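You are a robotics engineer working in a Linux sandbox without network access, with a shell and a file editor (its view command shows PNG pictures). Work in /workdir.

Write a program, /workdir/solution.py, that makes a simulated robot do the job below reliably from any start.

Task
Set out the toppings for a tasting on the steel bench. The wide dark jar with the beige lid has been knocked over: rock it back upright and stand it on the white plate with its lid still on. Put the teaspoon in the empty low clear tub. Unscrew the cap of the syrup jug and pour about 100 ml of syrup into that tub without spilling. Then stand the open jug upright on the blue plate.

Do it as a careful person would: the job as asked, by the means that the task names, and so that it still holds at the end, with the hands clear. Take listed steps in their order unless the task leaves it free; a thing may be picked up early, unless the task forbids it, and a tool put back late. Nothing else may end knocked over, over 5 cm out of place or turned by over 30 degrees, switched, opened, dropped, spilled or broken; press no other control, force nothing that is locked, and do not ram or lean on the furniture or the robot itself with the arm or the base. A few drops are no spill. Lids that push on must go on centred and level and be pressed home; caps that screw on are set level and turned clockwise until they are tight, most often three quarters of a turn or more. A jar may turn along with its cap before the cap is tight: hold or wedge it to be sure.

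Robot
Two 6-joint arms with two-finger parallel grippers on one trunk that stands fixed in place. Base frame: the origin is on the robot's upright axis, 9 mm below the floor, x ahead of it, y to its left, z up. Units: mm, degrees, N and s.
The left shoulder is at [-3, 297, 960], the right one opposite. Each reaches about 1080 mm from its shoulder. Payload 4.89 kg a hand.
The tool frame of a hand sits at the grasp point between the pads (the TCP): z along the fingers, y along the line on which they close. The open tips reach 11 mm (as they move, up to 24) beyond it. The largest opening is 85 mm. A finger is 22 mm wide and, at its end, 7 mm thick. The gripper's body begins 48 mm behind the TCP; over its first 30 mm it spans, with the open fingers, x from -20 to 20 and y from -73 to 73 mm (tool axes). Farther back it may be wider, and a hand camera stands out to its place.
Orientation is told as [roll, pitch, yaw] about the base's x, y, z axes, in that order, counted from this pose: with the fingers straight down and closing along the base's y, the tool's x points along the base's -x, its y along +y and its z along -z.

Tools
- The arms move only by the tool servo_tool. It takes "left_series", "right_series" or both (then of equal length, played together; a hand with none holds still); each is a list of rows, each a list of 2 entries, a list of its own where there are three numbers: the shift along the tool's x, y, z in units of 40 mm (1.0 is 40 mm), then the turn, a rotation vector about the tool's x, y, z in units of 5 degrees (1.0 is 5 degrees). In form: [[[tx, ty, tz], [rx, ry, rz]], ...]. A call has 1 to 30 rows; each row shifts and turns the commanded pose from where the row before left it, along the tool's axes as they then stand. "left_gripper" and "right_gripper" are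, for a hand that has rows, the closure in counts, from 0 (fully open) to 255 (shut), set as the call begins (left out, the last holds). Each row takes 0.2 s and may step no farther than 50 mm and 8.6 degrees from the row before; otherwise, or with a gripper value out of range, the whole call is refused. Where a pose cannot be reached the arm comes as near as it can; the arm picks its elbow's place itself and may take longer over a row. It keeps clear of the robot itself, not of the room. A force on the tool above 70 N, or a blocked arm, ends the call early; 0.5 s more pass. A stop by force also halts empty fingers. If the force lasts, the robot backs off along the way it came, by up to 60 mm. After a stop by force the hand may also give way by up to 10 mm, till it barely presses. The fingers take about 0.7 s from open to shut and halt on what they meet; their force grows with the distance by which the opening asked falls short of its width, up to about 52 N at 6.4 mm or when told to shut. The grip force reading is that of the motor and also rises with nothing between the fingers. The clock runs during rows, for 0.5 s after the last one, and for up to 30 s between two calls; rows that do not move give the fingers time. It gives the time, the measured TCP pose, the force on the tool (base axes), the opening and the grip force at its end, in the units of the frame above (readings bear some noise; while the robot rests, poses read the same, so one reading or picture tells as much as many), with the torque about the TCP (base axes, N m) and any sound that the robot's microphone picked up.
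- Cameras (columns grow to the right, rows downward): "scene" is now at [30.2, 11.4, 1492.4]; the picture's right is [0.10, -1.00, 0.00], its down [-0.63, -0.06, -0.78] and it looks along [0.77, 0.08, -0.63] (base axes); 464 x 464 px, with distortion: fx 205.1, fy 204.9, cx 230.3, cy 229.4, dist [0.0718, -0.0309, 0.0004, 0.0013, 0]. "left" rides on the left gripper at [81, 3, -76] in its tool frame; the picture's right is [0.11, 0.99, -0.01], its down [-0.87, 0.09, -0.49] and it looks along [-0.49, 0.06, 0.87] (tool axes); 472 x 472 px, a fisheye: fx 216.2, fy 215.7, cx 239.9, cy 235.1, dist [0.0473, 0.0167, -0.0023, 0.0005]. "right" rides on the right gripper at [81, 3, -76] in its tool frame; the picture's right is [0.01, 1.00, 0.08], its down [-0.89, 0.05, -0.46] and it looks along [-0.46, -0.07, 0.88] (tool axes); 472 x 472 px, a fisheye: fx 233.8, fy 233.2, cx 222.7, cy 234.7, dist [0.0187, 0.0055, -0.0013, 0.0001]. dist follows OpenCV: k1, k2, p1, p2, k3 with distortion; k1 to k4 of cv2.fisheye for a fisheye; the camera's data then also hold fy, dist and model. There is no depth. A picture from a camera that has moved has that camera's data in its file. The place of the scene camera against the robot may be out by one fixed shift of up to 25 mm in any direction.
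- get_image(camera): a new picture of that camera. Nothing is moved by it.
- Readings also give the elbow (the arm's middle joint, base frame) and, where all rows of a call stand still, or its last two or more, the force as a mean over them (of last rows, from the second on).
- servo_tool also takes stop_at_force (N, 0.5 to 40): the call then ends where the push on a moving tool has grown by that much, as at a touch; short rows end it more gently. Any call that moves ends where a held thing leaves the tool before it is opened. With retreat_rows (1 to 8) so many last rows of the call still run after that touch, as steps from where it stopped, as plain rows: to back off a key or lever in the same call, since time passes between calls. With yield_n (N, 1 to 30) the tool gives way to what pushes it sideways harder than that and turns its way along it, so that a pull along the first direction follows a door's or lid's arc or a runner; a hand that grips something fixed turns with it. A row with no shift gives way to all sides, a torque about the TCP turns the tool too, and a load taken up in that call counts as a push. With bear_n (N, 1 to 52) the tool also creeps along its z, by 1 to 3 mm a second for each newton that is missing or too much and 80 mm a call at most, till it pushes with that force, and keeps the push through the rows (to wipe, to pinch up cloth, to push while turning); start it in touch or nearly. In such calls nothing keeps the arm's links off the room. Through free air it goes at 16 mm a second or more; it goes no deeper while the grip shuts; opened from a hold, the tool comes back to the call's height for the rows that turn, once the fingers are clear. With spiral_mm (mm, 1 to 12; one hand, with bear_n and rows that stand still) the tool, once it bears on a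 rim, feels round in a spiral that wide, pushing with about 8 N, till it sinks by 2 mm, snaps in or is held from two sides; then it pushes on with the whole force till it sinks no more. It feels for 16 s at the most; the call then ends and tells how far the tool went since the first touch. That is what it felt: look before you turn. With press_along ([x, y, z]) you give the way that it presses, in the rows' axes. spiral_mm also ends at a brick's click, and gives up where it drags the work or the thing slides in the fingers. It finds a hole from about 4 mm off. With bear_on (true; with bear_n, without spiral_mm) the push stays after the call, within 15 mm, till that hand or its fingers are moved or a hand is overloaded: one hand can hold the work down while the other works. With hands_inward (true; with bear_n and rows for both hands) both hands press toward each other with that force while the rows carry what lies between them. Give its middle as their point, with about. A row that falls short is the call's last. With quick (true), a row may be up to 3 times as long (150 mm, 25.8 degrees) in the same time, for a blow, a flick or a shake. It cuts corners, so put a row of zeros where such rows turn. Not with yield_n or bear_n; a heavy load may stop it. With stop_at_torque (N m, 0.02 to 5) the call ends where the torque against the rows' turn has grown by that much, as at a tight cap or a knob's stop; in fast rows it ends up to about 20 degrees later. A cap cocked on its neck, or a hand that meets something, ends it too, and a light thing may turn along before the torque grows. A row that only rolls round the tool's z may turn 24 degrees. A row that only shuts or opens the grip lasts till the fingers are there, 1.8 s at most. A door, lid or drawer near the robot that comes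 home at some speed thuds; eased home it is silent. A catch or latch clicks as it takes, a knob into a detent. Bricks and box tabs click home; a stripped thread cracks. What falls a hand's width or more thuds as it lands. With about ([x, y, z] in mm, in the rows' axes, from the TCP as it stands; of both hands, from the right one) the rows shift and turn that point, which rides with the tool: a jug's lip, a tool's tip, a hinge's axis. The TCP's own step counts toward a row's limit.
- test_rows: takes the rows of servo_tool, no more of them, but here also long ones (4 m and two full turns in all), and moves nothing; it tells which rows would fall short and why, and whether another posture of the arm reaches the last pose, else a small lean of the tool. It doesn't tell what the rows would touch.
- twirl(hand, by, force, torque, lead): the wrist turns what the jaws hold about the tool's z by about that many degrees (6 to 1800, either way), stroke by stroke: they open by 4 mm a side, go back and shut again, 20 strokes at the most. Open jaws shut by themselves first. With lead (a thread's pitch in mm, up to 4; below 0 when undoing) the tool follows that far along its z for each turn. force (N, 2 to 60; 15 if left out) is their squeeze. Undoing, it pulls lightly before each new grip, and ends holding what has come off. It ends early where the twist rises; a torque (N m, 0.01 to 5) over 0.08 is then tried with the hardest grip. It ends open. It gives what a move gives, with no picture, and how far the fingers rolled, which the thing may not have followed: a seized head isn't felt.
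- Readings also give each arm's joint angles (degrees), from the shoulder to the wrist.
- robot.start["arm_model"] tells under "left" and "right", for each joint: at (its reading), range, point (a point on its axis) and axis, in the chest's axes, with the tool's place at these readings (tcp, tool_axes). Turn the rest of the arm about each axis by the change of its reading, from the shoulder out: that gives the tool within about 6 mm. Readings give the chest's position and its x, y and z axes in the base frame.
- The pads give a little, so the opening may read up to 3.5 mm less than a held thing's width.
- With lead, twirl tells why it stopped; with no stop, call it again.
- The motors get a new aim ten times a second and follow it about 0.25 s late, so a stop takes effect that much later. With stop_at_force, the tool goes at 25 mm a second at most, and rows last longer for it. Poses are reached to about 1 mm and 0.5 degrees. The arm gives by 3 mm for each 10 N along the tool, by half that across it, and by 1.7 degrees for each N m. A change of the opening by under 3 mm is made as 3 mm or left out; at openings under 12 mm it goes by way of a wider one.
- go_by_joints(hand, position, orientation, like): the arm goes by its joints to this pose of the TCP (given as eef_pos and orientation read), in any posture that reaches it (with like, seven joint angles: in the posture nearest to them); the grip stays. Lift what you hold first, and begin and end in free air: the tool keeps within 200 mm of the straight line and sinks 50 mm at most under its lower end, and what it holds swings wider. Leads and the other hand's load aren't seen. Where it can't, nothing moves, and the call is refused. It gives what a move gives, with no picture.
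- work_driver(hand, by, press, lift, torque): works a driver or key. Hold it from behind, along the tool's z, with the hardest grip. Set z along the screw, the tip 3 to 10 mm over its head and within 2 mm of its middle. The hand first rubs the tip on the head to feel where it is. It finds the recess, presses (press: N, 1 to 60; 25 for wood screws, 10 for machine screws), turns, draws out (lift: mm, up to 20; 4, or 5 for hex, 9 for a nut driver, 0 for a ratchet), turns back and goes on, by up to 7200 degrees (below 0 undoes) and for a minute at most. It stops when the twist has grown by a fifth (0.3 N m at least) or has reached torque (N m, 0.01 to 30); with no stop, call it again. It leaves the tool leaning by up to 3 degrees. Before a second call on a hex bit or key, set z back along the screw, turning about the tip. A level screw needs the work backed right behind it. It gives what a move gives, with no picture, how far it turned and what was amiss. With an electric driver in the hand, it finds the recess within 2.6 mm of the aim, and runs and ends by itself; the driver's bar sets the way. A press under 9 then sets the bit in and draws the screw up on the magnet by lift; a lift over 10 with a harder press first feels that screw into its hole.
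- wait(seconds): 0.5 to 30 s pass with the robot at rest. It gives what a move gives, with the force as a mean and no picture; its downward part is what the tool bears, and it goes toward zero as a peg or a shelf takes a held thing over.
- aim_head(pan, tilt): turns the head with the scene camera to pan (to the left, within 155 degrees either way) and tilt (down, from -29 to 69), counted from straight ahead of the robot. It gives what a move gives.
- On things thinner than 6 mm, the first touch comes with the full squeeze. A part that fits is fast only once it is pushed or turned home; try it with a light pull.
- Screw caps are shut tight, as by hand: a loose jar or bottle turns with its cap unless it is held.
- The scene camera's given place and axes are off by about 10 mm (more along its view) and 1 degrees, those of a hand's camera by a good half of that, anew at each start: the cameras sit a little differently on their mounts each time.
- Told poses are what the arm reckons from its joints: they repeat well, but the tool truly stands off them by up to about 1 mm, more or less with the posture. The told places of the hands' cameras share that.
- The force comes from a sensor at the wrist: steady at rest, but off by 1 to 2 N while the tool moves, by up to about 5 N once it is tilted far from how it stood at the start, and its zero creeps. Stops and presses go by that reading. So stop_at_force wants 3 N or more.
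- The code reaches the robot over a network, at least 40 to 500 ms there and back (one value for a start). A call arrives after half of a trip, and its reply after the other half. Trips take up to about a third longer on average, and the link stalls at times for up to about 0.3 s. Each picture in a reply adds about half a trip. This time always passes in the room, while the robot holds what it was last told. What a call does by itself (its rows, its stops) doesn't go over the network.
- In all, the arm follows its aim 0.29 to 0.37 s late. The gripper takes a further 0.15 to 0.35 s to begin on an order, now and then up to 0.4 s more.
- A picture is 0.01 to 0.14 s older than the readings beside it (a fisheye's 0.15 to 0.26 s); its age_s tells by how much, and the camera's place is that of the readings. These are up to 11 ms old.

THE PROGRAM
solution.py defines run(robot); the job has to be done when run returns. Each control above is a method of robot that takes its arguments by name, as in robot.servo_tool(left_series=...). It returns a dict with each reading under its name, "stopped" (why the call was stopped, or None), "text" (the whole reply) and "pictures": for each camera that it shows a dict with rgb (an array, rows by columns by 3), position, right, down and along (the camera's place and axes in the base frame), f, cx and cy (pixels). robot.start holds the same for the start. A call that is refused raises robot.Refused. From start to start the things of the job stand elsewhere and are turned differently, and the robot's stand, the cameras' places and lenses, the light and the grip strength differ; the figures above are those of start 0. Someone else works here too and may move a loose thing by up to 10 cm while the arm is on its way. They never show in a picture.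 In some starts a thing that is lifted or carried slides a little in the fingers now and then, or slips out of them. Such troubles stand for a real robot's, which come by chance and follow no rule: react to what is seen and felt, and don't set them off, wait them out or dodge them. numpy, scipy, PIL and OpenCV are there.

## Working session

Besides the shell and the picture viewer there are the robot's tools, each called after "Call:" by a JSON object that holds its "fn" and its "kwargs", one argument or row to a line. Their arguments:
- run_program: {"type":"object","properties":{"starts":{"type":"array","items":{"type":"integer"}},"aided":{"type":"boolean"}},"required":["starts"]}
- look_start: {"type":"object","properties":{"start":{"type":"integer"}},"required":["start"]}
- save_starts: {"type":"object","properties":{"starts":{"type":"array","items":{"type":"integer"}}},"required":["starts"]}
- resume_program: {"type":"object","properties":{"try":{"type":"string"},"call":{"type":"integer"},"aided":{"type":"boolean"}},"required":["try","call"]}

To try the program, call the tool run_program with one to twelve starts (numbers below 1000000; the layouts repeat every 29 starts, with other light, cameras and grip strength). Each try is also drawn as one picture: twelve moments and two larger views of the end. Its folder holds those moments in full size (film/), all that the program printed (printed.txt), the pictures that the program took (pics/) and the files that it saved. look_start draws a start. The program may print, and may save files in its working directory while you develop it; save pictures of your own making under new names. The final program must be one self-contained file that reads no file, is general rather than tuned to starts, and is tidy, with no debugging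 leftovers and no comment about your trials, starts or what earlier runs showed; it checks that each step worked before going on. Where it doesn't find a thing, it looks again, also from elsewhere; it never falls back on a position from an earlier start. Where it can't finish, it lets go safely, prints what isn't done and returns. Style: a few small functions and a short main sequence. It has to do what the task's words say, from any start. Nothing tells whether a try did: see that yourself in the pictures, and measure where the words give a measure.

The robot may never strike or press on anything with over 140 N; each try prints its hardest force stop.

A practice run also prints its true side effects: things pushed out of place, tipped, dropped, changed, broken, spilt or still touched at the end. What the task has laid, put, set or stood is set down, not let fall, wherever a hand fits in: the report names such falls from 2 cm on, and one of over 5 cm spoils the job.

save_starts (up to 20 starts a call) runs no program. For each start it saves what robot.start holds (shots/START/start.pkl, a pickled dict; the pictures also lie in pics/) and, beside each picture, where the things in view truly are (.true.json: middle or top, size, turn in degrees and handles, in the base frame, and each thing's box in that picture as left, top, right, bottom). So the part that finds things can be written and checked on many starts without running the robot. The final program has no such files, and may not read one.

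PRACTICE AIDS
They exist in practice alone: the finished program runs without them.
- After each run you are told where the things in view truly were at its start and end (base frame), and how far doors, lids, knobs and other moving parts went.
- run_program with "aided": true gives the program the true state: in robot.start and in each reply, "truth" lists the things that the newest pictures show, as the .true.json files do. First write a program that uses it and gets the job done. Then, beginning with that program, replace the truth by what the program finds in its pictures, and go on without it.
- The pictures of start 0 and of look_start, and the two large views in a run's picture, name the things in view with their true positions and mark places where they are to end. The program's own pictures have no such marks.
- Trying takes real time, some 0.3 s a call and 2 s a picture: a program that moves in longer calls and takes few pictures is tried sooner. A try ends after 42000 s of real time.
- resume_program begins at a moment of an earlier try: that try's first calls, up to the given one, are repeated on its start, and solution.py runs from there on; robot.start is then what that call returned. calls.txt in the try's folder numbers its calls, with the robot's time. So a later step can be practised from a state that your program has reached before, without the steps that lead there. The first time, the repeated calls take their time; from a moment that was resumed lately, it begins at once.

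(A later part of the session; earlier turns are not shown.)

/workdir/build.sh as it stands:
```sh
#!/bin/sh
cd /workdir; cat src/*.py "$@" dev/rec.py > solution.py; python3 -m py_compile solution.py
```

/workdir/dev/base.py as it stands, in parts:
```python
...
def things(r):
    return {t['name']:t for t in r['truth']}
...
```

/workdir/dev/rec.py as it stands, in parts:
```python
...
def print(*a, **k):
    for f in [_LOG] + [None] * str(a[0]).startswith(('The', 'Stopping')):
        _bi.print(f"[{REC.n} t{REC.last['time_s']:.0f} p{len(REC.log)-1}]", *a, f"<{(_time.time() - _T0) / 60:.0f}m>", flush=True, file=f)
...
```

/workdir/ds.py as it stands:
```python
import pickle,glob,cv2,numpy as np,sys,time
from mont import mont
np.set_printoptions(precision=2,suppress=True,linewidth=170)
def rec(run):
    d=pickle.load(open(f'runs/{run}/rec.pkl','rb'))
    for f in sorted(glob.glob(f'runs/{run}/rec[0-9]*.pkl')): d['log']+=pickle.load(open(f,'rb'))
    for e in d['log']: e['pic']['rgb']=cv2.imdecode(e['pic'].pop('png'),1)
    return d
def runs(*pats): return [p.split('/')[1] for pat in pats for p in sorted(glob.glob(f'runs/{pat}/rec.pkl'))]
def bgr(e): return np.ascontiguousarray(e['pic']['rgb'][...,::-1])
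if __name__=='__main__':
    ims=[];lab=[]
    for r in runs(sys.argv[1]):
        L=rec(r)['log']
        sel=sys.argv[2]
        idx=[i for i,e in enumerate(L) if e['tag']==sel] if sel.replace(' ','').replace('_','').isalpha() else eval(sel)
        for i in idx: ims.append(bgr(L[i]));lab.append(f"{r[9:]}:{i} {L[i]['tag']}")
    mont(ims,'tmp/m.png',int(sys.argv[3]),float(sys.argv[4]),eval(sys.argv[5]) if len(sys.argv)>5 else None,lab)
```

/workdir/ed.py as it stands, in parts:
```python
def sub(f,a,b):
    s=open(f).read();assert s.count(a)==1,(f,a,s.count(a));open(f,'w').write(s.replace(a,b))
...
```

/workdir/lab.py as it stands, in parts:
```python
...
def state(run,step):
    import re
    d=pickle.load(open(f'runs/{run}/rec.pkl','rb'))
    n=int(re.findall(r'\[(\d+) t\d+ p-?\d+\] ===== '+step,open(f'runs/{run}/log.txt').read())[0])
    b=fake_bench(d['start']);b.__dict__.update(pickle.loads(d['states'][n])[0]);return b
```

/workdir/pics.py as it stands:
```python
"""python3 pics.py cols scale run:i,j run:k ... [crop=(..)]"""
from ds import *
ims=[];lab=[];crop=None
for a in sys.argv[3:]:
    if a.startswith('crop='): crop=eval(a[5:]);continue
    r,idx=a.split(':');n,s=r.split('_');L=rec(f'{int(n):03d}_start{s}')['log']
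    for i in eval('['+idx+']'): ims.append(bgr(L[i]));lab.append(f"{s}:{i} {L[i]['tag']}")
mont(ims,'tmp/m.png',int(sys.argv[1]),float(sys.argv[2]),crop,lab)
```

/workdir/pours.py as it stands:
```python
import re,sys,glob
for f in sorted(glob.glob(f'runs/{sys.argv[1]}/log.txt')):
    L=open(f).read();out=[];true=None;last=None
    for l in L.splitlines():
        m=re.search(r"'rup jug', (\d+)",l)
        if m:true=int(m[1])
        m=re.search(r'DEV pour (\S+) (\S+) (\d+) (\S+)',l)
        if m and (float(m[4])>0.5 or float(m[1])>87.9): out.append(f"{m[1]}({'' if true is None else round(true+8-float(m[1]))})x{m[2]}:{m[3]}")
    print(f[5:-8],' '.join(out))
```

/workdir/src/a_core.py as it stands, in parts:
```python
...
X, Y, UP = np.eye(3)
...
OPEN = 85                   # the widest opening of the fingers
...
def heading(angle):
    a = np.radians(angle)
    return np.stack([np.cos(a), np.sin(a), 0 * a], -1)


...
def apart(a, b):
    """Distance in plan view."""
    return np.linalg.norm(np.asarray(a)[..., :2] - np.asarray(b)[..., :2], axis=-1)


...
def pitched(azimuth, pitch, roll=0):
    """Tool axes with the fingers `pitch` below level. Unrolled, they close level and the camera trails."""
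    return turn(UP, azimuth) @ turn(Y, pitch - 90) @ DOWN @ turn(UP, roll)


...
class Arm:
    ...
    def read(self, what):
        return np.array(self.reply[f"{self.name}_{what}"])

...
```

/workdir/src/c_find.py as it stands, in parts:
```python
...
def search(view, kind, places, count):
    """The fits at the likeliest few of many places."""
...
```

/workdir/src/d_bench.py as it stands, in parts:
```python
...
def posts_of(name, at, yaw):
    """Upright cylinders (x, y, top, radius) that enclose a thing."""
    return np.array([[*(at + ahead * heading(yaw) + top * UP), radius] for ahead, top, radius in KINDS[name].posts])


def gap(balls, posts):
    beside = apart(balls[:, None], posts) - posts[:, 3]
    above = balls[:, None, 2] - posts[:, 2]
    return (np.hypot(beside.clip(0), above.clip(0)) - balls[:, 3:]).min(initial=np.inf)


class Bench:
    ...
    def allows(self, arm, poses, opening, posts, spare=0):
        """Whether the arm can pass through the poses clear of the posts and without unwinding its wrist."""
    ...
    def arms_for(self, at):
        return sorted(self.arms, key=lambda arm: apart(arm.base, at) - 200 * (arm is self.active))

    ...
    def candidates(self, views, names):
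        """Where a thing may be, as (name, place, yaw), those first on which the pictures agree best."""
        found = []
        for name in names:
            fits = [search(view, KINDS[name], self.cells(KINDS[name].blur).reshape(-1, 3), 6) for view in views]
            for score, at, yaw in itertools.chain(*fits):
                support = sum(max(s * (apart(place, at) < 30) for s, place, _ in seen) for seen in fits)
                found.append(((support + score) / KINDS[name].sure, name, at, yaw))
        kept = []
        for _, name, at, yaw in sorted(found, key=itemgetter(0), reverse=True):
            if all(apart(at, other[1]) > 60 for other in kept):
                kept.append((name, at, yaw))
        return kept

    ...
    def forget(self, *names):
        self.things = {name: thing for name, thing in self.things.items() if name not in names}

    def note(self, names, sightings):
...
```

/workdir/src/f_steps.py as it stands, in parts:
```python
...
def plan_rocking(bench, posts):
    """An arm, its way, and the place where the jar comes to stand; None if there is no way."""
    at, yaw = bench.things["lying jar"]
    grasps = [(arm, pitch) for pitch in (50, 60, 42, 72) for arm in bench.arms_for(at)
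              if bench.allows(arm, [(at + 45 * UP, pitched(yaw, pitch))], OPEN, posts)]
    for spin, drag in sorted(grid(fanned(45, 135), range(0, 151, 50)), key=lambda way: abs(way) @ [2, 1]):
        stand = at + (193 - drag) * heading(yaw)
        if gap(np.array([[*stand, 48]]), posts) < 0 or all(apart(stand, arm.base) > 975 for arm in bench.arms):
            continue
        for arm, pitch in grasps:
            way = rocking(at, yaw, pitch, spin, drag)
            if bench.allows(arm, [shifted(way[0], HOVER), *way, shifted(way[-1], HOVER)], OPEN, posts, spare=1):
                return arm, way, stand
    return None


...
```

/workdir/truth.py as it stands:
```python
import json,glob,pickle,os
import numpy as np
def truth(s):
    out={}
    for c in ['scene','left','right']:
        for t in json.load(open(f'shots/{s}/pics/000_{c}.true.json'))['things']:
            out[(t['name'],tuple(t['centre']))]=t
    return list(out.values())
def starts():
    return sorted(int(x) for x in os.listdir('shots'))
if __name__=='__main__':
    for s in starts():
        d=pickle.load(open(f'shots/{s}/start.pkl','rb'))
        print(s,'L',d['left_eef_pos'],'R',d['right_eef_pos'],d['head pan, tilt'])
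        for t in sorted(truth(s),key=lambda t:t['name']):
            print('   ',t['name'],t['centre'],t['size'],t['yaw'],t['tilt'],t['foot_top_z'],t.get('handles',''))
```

View /workdir/tmp/m.png

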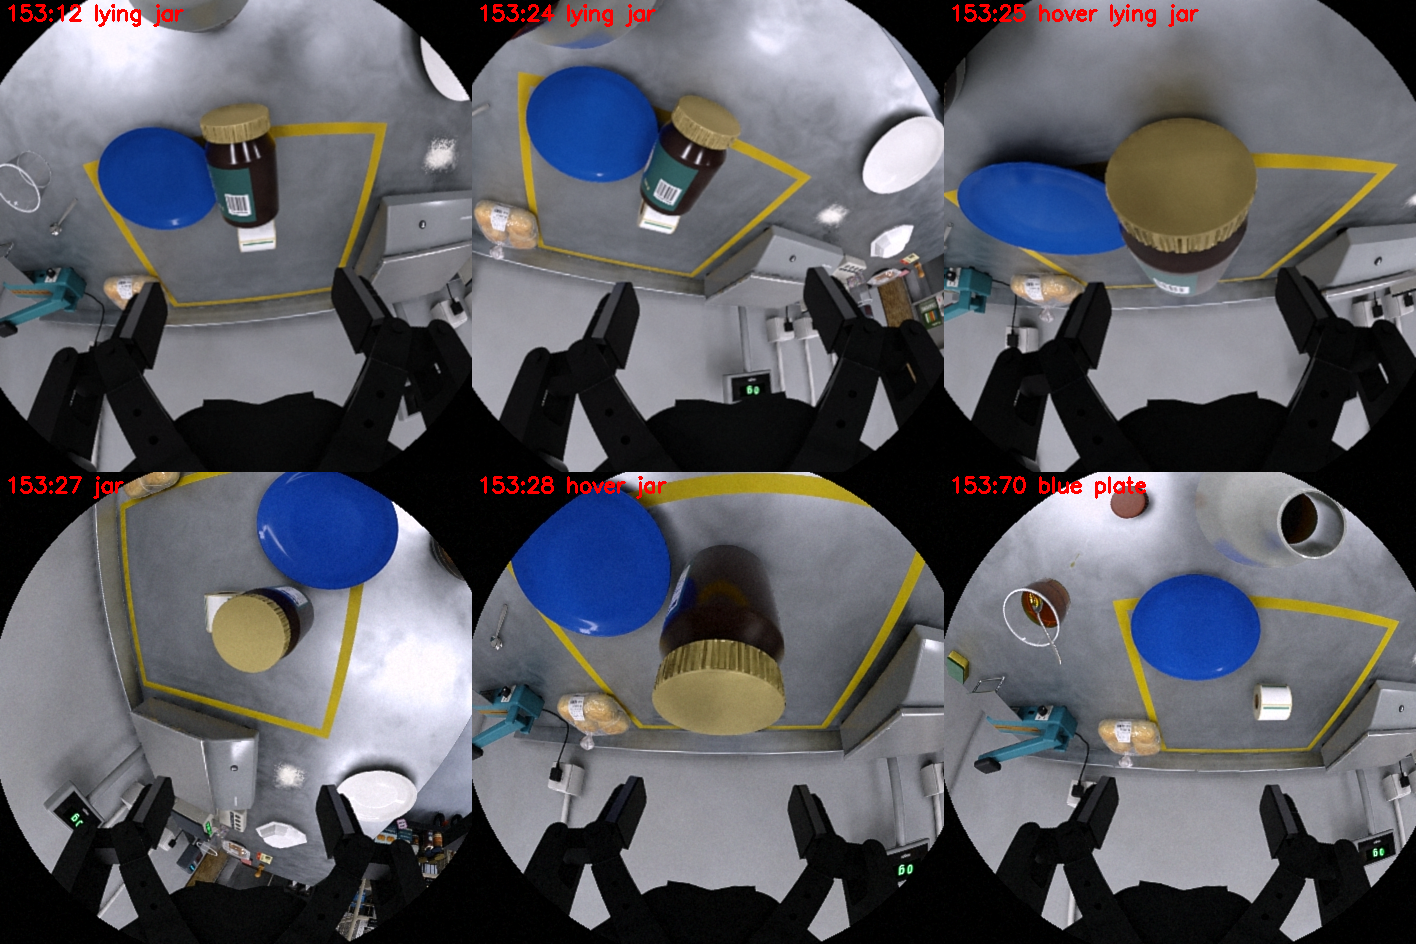

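```bash
cd /workdir && python3 - <<'E'
exec(open('lab.py').read())
r=rec('047_start153');last=None
for i,e in enumerate(r['log']):
    for t in e['truth']:
        if t['name']=='label roll' and t['centre']!=last: print(i,t); last=t['centre']
b=state('047_start153','stand_jar')
at,yaw=b.things['lying jar'];print(at,yaw)
for margin in (5,2,-1,-4,-7):
    b.margin=margin
    for names in (("lying jar",),("lying jar","jug"),("lying jar","jug","blue plate")):
        posts=b.posts(*names)
        p=plan_rocking(b,posts)
        g=[(arm.name, pitch) for pitch in (50, 60, 42, 72) for arm in b.arms_for(at) if b.allows(arm, [(at + 45 * UP, pitched(yaw, pitch))], OPEN, posts)]
        print(margin,names,p and (p[0].name,p[2]),g)
for drag in range(0,151,25):
    stand = at + (193 - drag) * heading(yaw)
    print(drag,stand,gap(np.array([[*stand, 48]]), b.clutter),gap(np.array([[*stand, 48]]), posts_of('blue plate',*b.things['blue plate'])))
E
```

```text
5 {'name': 'label roll', 'centre': [998.0, 8.0, 886.0], 'size': [60.0, 71.0, 71.0], 'yaw': 96.0, 'tilt': 0, 'foot_top_z': [851.0, 921.0]}
27 {'name': 'label roll', 'centre': [1028.0, 12.0, 887.0], 'size': [60.0, 71.0, 71.0], 'yaw': 97.0, 'tilt': 46, 'foot_top_z': [837.0, 936.0]}
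[800.03 -25.86 850.3 ] 7.983055425986811
5 ('lying jar',) None []
5 ('lying jar', 'jug') None [('right', 50), ('left', 50), ('right', 60), ('left', 60), ('right', 42), ('left', 42), ('right', 72), ('left', 72)]
5 ('lying jar', 'jug', 'blue plate') ('left', array([892.12, -12.94, 850.3 ])) [('right', 50), ('left', 50), ('right', 60), ('left', 60), ('right', 42), ('left', 42), ('right', 72), ('left', 72)]
2 ('lying jar',) None []
2 ('lying jar', 'jug') None [('right', 50), ('left', 50), ('right', 60), ('left', 60), ('right', 42), ('left', 42), ('right', 72), ('left', 72)]
2 ('lying jar', 'jug', 'blue plate') ('left', array([892.12, -12.94, 850.3 ])) [('right', 50), ('left', 50), ('right', 60), ('left', 60), ('right', 42), ('left', 42), ('right', 72), ('left', 72)]
-1 ('lying jar',) None []
-1 ('lying jar', 'jug') None [('right', 50), ('left', 50), ('right', 60), ('left', 60), ('right', 42), ('left', 42), ('right', 72), ('left', 72)]
-1 ('lying jar', 'jug', 'blue plate') ('left', array([892.12, -12.94, 850.3 ])) [('right', 50), ('left', 50), ('right', 60), ('left', 60), ('right', 42), ('left', 42), ('right', 72), ('left', 72)]
-4 ('lying jar',) None []
-4 ('lying jar', 'jug') None [('right', 50), ('left', 50), ('right', 60), ('left', 60), ('right', 42), ('left', 42), ('right', 72), ('left', 72)]
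-4 ('lying jar', 'jug', 'blue plate') ('left', array([892.12, -12.94, 850.3 ])) [('right', 50), ('left', 50), ('right', 60), ('left', 60), ('right', 42), ('left', 42), ('right', 72), ('left', 72)]
-7 ('lying jar',) None []
-7 ('lying jar', 'jug') None [('right', 50), ('left', 50), ('right', 60), ('left', 60), ('right', 42), ('left', 42), ('right', 72), ('left', 72)]
-7 ('lying jar', 'jug', 'blue plate') ('left', array([892.12, -12.94, 850.3 ])) [('right', 50), ('left', 50), ('right', 60), ('left', 60), ('right', 42), ('left', 42), ('right', 72), ('left', 72)]
0 [991.16   0.95 850.3 ] -45.019938301990784 25.488145921348973
25 [966.4   -2.53 850.3 ] -26.419458232656254 11.30312876098975
50 [941.64  -6.   850.3 ] -5.280008616764604 0.009583780421792198
75 [916.88  -9.47 850.3 ] 18.08673611984372 -7.692527110396242
100 [892.12 -12.94 850.3 ] 42.2070346690636 -11.195259561373064
125 [867.37 -16.41 850.3 ] 66.66102542069439 -10.178060294112498
150 [842.61 -19.89 850.3 ] 91.29012568027267 -4.737174668002268
```

```bash
cd /workdir && python3 - <<'E'
import glob,re,numpy as np
for f in sorted(glob.glob('runs/0[34]*/log.txt')):
    L=open(f).read().split('\n')
    for i,l in enumerate(L):
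        if 'approach lying jar' in l:
            try:
                a=[x for x in L[:i] if 'see lying jar' in x][-1];b=[x for x in L[i:] if re.search('see (lying )?jar',x)][0]
            except IndexError: continue
            g=lambda s:np.array(re.findall(r'\[([^\]]+)\]',s)[1].split(),float)
            print(f[5:-8],round(np.linalg.norm(g(a)-g(b))),'LYING' if 'lying' in b else '',end=' | ')
E
echo; grep -h "DEV target" runs/04[367]*/log.txt | awk '{print $6,$7,$8,$9,$10,$11,$12}' | grep "^tub" | sort -k2 -n | head -24; python3 pics.py 2 1 47_153:36,42
```

```text
034_start0 106  | 034_start13 133  | 034_start21 103  | 034_start9 80  | 035_start0 99  | 035_start13 92  | 035_start21 98  | 035_start9 83  | 037_start1 89  | 037_start12 93  | 037_start14 97  | 037_start15 103  | 037_start16 82  | 037_start17 46 LYING | 037_start17 136 LYING | 037_start17 101  | 037_start3 125 LYING | 037_start4 88  | 037_start5 93  | 037_start6 1 LYING | 037_start6 1 LYING | 037_start6 2 LYING | 037_start6 110  | 037_start8 100  | 040_start1 192  | 040_start12 201  | 040_start13 196  | 040_start17 148  | 040_start18 144  | 040_start19 199  | 040_start20 145  | 040_start3 191  | 040_start5 34  | 040_start6 188  | 041_start14 193  | 041_start2 145  | 041_start22 201  | 041_start24 36  | 043_start105 191  | 043_start106 197  | 043_start108 42  | 043_start113 157  | 043_start114 109  | 043_start116 190  | 043_start123 185  | 043_start125 147  | 043_start126 197  | 045_start0 197  | 045_start1 143  | 045_start12 208  | 045_start19 197  | 045_start3 193  | 045_start4 196  | 045_start8 194  | 045_start9 194  | 047_start146 148  | 047_start148 144  | 047_start149 195  | 047_start150 45  | 047_start151 93  | 047_start153 147  | 047_start156 93  | 047_start157 150  | 047_start158 44  | 047_start160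 148  | 047_start161 140  | 047_start162 196  | 
tub 0.17 [92.4 28. 0. ] <12m>
tub 0.19 [ 31.7 -12.1 0. ]
tub 0.2 [ 50.8 115.5 0. ]
tub 0.21 [-23.6 55.6 0. ] <7m>
tub 0.21 [-48.9 -29.5 0. ] <9m>
tub 0.21 [4.4 4.5 0. ] <11m>
tub 0.25 [-68.7 14.9 0. ] <7m>
tub 0.26 [-0.4 0.4 0. ] <11m>
tub 0.26 [-122.2 106.9 0. ] <10m>
tub 0.26 [-2.3 2.1 0. ] <10m>
tub 0.26 [-62.8 -83.5 0. ] <17m>
tub 0.27 [0. 0.8 0. ] <17m>
tub 0.28 [1.5 1.1 0. ] <8m>
tub 0.29 [ 2.5 -6.2 0. ]
tub 0.29 [-4. -4.3 0. ] <8m>
tub 0.29 [-6.1 -2.5 0. ] <7m>
tub 0.31 [1.1 3. 0. ] <7m>
tub 0.32 [-0.6 1. 0. ] <7m>
tub 0.32 [2.5 3. 0. ] <8m>
tub 0.33 [-1.9 -1.5 0. ] <8m>
tub 0.33 [-2.5 2.9 0. ] <7m>
tub 0.34 [ 0.8 -2.2 0. ]
tub 0.36 [-65.8 -46.2 0. ] <14m>
tub 0.36 [1.9 0.8 0. ] <14m>
```

View /workdir/tmp/m.png

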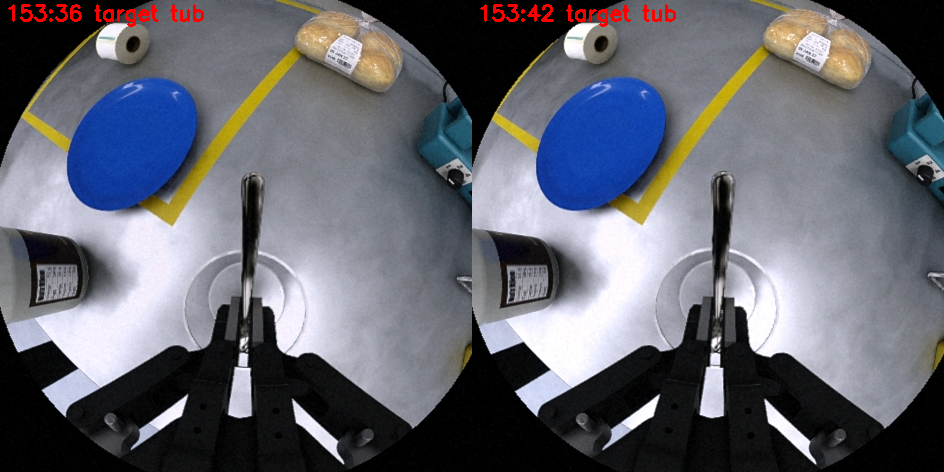

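```bash
cd /workdir && python3 - <<'E'
from ed import *
sub('src/d_bench.py','''        self.things = {name: thing for name, thing in self.things.items() if name not in names}
''','''        for name in names:
            self.things.pop(name, None)
''')
sub('src/f_steps.py','''        if gap(np.array([[*stand, 48]]), posts) < 0 or all(apart(stand, arm.base) > 975 for arm in bench.arms):
            continue
''','''        crowded = drag < 100 and gap(np.array([[*stand, 46]]), posts) < 20    # drawn farther, it stands where it lay
        if crowded or all(apart(stand, arm.base) > 975 for arm in bench.arms):
            continue
''')
E
cat plan_test.py; python3 pours.py "047*" | cut -c1-220
```

```text
"""planner on true layouts, no simulator"""
exec(open('lab.py').read())
import truth as TR
EDGE=pickle.load(open('tmp/edges.pkl','rb'))
def setup(s,seed=None):
    T=simplify(TR.truth(s));st=pickle.load(open(f'shots/{s}/start.pkl','rb'))
    if not all(k in T for k in('jar','jug','tub','spoon','white')) or len(T['plates'])<2: return None
    b=fake_bench(st,T['z0']);f=lambda k:np.r_[T[k][0][:2],T['z0']]
    b.things={'white plate':(f('white'),0),'blue plate':(f('blue'),0),('lying jar' if T['jar'][2]>45 else 'jar'):(f('jar'),T['jar'][1]),'jug':(f('jug'),T['jug'][1]),'tub':(f('tub'),0),'spoon':(f('spoon')+47*heading(T['spoon'][1]),T['spoon'][1])}
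    b.draw_outline(*EDGE[s])
    if seed:
        rng=np.random.default_rng(seed*100+s)
        for n in list(b.things):
            for k in range(20):
                at,yaw=b.things[n];at=at+rng.uniform(0,70)*heading(rng.uniform(0,360));yaw=yaw+(rng.uniform(-15,15) if 'jar' in n else rng.uniform(-180,180))
                P=posts_of(n,at,yaw);P[:,2]=b.level
                if gap(P,b.posts(n))>15 and cv2.pointPolygonTest(b.outline,at[:2],True)>P[0,3]: b.things[n]=at,yaw;break
        b.draw_outline(*EDGE[s])
    return b
LOG=[]
def carry(bench,name,goals,onto=None):
    plan=planned(bench,lambda posts:plan_carry(bench,name,upright(*bench.things[name]),goals,posts),name)
    arm,g,fr=plan;bench.active=arm
    LOG.append(f"{name}>{(onto or '')[:3]}({arm.name[0]} p{np.degrees(np.arcsin(-g[1][2,2].clip(-1,1))):.0f} h{fr[1][0][2]-bench.level:.0f} d{apart(fr[0][0],fr[-1][0]):.0f})")
    bench.things[name]=fr[-1][0]+np.r_[np.random.normal(0,1.5,2),0],bearing(fr[-1][1][:,0])+np.random.normal(0,3)
_rock=rock_upright
def rock_upright(bench):
    plan=planned(bench,lambda posts:plan_rocking(bench,posts),'lying jar')
    at,yaw=bench.things.pop('lying jar');bench.things['jar']=plan[2],yaw;R=plan[1][0][1]
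    LOG.append(f"rock({plan[0].name[0]} p{np.degrees(np.arcsin(-R[2,2])):.0f} d{apart(at,plan[2]):.0f})")
def unscrew(bench,rest):
    rest=bench.floor(plan_unscrew(bench,rest)[1][0])
    bench.things['open jug']=bench.things.pop('jug');bench.things['cap']=rest+np.r_[np.random.normal(0,1,2),0],0
    LOG.append('unscrew')
def pour(bench,*a):
    rest=bench.things['cap'][0];arm,st=plan_pour(bench,rest,'open jug');bench.syrup=100
    LOG.append(f"pour({arm.name[0]} az{bearing(bench.things['tub'][0]-rest)-bench.facing:.0f} p{st} d{apart(rest,bench.things['open jug'][0]):.0f})")
def find_tub(b):
    if 'spoon' in b.things and b.things['spoon'][0][2]>b.level+5: b.things['leaning spoon']=b.things['tub'][0],b.things.pop('spoon')[1]+np.random.normal(0,8)
def _locate(b,*names): return next(n for n in names if n in b.things)
Bench.locate=_locate;Bench.view=property(lambda b:b)
if 'pour_syrup' not in globals():
    def pour_syrup(b): pour(b);return True
    def stand_jug(b): return on_plate(b,'open jug','blue plate')
if __name__=='__main__':
    bad=n=0
    for seed in eval(sys.argv[1]):
        for s in TR.starts():
            b=setup(s,seed);LOG.clear();t=time.time()
            if b is None: continue
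            try:
                for step in(stand_jar,put_spoon,open_syrup,pour_syrup,stand_jug):
                    for k in range(6):
                        try:
                            if step(b):break
                        except Trouble as e:
                            if 'in the way' not in str(e): raise
                    else: raise Trouble('loop')
                ok=''
            except Trouble as e: ok='FAIL '+str(e);bad+=1
            n+=1
            if ok or not seed: print(seed,s,'%.0fs'%(time.time()-t),*LOG,ok,flush=True)
    print(bad,'of',n)
047_start146 71.7(-2)x1.0:3 72.7(-2)x3.0:23 73.5(-2)x3.0:35 74.5(-2)x3.0:48 75.5(0)x3.0:62 76.5(0)x2.6:77 77.2(-1)x1.5:88 77.7(-1)x0.8:97
047_start148 75.1(-2)x1.0:4 75.9(-2)x3.0:6 77.5(-2)x1.0:44 78.0(-1)x1.9:68 78.1(-1)x2.1:88 78.6(-1)x0.8:95
047_start149 76.8(0)x1.0:1 78.3(0)x1.0:6 78.9(0)x3.0:33 79.7(-1)x3.0:53 80.5(0)x3.0:74 81.2(0)x1.7:90 81.6(-1)x0.7:98
047_start150 81.9(-1)x1.0:4 84.5(0)x1.0:35 84.7(-1)x2.7:60 85.3(0)x2.7:78 86.1(0)x1.4:97
047_start151 80.2(-1)x1.0:2 81.6(-2)x1.0:5 82.6(-2)x3.0:41 83.2(-1)x3.0:57 84.1(-1)x2.8:75 84.9(-1)x1.6:94 85.1(-1)x0.6:103
047_start153 76.8(-1)x1.0:3 77.9(-1)x3.0:36 80.1(-1)x1.0:41 80.1(-1)x3.0:60 81.0(-1)x2.7:81 81.6(-1)x1.3:94 81.8(-1)x0.6:100
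047_start156 78.5(0)x1.0:5 79.2(1)x3.0:31 79.9(0)x3.0:47 80.8(0)x3.0:66 81.7(0)x2.3:94 82.0(0)x0.6:103
047_start157 80.2(-2)x1.0:1 81.6(-2)x1.0:4 82.6(-2)x3.0:31 83.4(-1)x3.0:40 84.5(-2)x3.0:67 85.2(-1)x2.2:87 85.7(-2)x0.9:95
047_start158 78.5(0)x1.0:5 79.3(0)x3.0:32 80.0(0)x3.0:49 80.8(0)x3.0:67 81.7(0)x2.2:87 82.2(0)x0.9:97
047_start160 78.5(0)x1.0:3 79.5(0)x3.0:33 80.1(-1)x3.0:49 81.1(-1)x3.0:63 82.0(-1)x2.5:84 82.6(-1)x1.1:94 82.8(-1)x0.6:101
047_start161 83.6(-1)x1.0:6 84.1(-1)x3.0:37 84.8(-1)x3.0:62 85.5(0)x2.6:80 86.2(-1)x1.4:94 86.3(0)x0.6:100
047_start162 81.9(0)x1.0:5 82.6(-1)x3.0:32 83.3(0)x3.0:48 84.2(0)x3.0:70 85.0(0)x2.0:91 85.3(0)x0.6:98
```

```bash
cd /workdir && python3 - <<'E'
exec(open('lab.py').read())
for r in runs('040*','041*','043*','044*','045*','046*','047*'):
    try:
        step='put_spoon' if r[:3] in('044','046') else 'stand_jar'
        b=state(r,step)
    except Exception as e: continue
    if 'lying jar' not in b.things: continue
    b.margin=5
    at,yaw=b.things['lying jar']
    p=plan_rocking(b,b.posts('lying jar'));q=p or plan_rocking(b,b.posts('lying jar','jug'))
    R=rec(r);T={t['name']:t for e in R['log'][:11] for t in e['truth'] or []}
    near=[(n,round(apart(t['centre'],q[2])-46-max(t['size'][:2])/2)) for n,t in T.items() if q and 'size' in t and 'jar' not in n and 'drawer' not in n and 'jug' not in n]
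    print(r,q and (q[0].name[0],round(193-apart(q[2],at))),'' if p else 'JUG',[x for x in near if x[1]<25],end=' | ')
E
echo; timeout 550 python3 plan_test.py "[1]"; python3 pours.py "043*" "041*" | cut -c1-40
```

```text
040_start1 ('l', 50)  [] | 040_start12 ('l', 0)  [] | 040_start13 ('r', 0)  [] | 040_start17 ('l', 0) JUG [] | 040_start18 ('l', 0) JUG [] | 040_start19 ('r', 0) JUG [] | 040_start20 ('l', 50)  [] | 040_start3 ('r', 0) JUG [] | 040_start5 ('l', 100)  [] | 040_start6 ('l', 100) JUG [] | 041_start14 ('l', 0)  [] | 041_start2 ('l', 50) JUG [] | 041_start22 ('l', 0)  [] | 041_start24 ('r', 150) JUG [] | 043_start105 ('r', 50) JUG [] | 043_start106 ('r', 50) JUG [] | 043_start108 ('l', 150)  [] | 043_start113 ('l', 50)  [] | 043_start114 ('l', 100)  [] | 043_start116 ('l', 50)  [] | 043_start123 ('l', 50)  [] | 043_start125 ('l', 50)  [] | 043_start126 ('l', 0)  [] | 044_start0 ('l', 0)  [] | 044_start1 ('l', 50)  [] | 044_start105 ('r', 50) JUG [] | 044_start113 ('l', 50)  [] | 044_start12 ('l', 0)  [] | 044_start2 ('l', 50) JUG [] | 044_start3 ('r', 0) JUG [] | 044_start4 ('l', 0)  [] | 044_start5 ('l', 100)  [] | 044_start6 ('l', 100) JUG [] | 044_start8 ('l', 50) JUG [] | 044_start9 ('l', 0)  [] | 045_start0 ('l', 0)  [] | 045_start1 ('l', 50)  [] | 045_start12 ('l', 0)  [] | 045_start19 ('r', 0) JUG [] | 045_start3 ('r', 0) JUG [] | 045_start4 ('l', 0)  [] | 045_start8 ('l', 50) JUG [] | 045_start9 ('l', 0)  [] | 046_start0 ('l', 0)  [] | 046_start1 ('l', 50)  [] | 046_start105 ('r', 50) JUG [] | 046_start2 ('l', 50) JUG [] | 046_start3 ('r', 0) JUG [] | 046_start4 ('l', 0)  [] | 046_start5 ('l', 100)  [] | 046_start57 ('l', 0)  [] | 046_start6 ('l', 100) JUG [] | 046_start8 ('l', 50) JUG [] | 046_start86 ('l', 50)  [] | 046_start9 ('l', 0)  [] | 047_start146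 ('l', 50)  [] | 047_start148 ('l', 50)  [] | 047_start149 ('l', 0)  [] | 047_start150 ('l', 100)  [] | 047_start151 ('l', 100) JUG [] | 047_start153 ('l', 100) JUG [('side plate', -8)] | 047_start156 ('l', 100) JUG [] | 047_start157 ('l', 50)  [] | 047_start158 ('l', 150)  [] | 047_start160 ('l', 0)  [] | 047_start161 ('r', 0)  [] | 047_start162 ('r', 50) JUG [] | 
0 of 32
043_start105 
043_start106 80.2(-1)x1.0:3 81.3(-1)x3.0
043_start108 80.2(-1)x1.0:1 81.6(-1)x1.0
043_start113 80.1(-1)x1.0:7 80.6(-1)x3.0
043_start114 76.8(-1)x1.0:2 78.0(-1)x3.0
043_start116 75.0(-1)x1.0:7 75.5(-2)x3.0
043_start123 80.2(0)x1.0:4 81.1(0)x3.0:2
043_start125 75.1(0)x1.0:4 76.0(0)x3.0:6
043_start126 76.8(-2)x1.0:3 77.8(-2)x3.0
```

```bash
cd /workdir && ./build.sh
```

```text
(no output)
```

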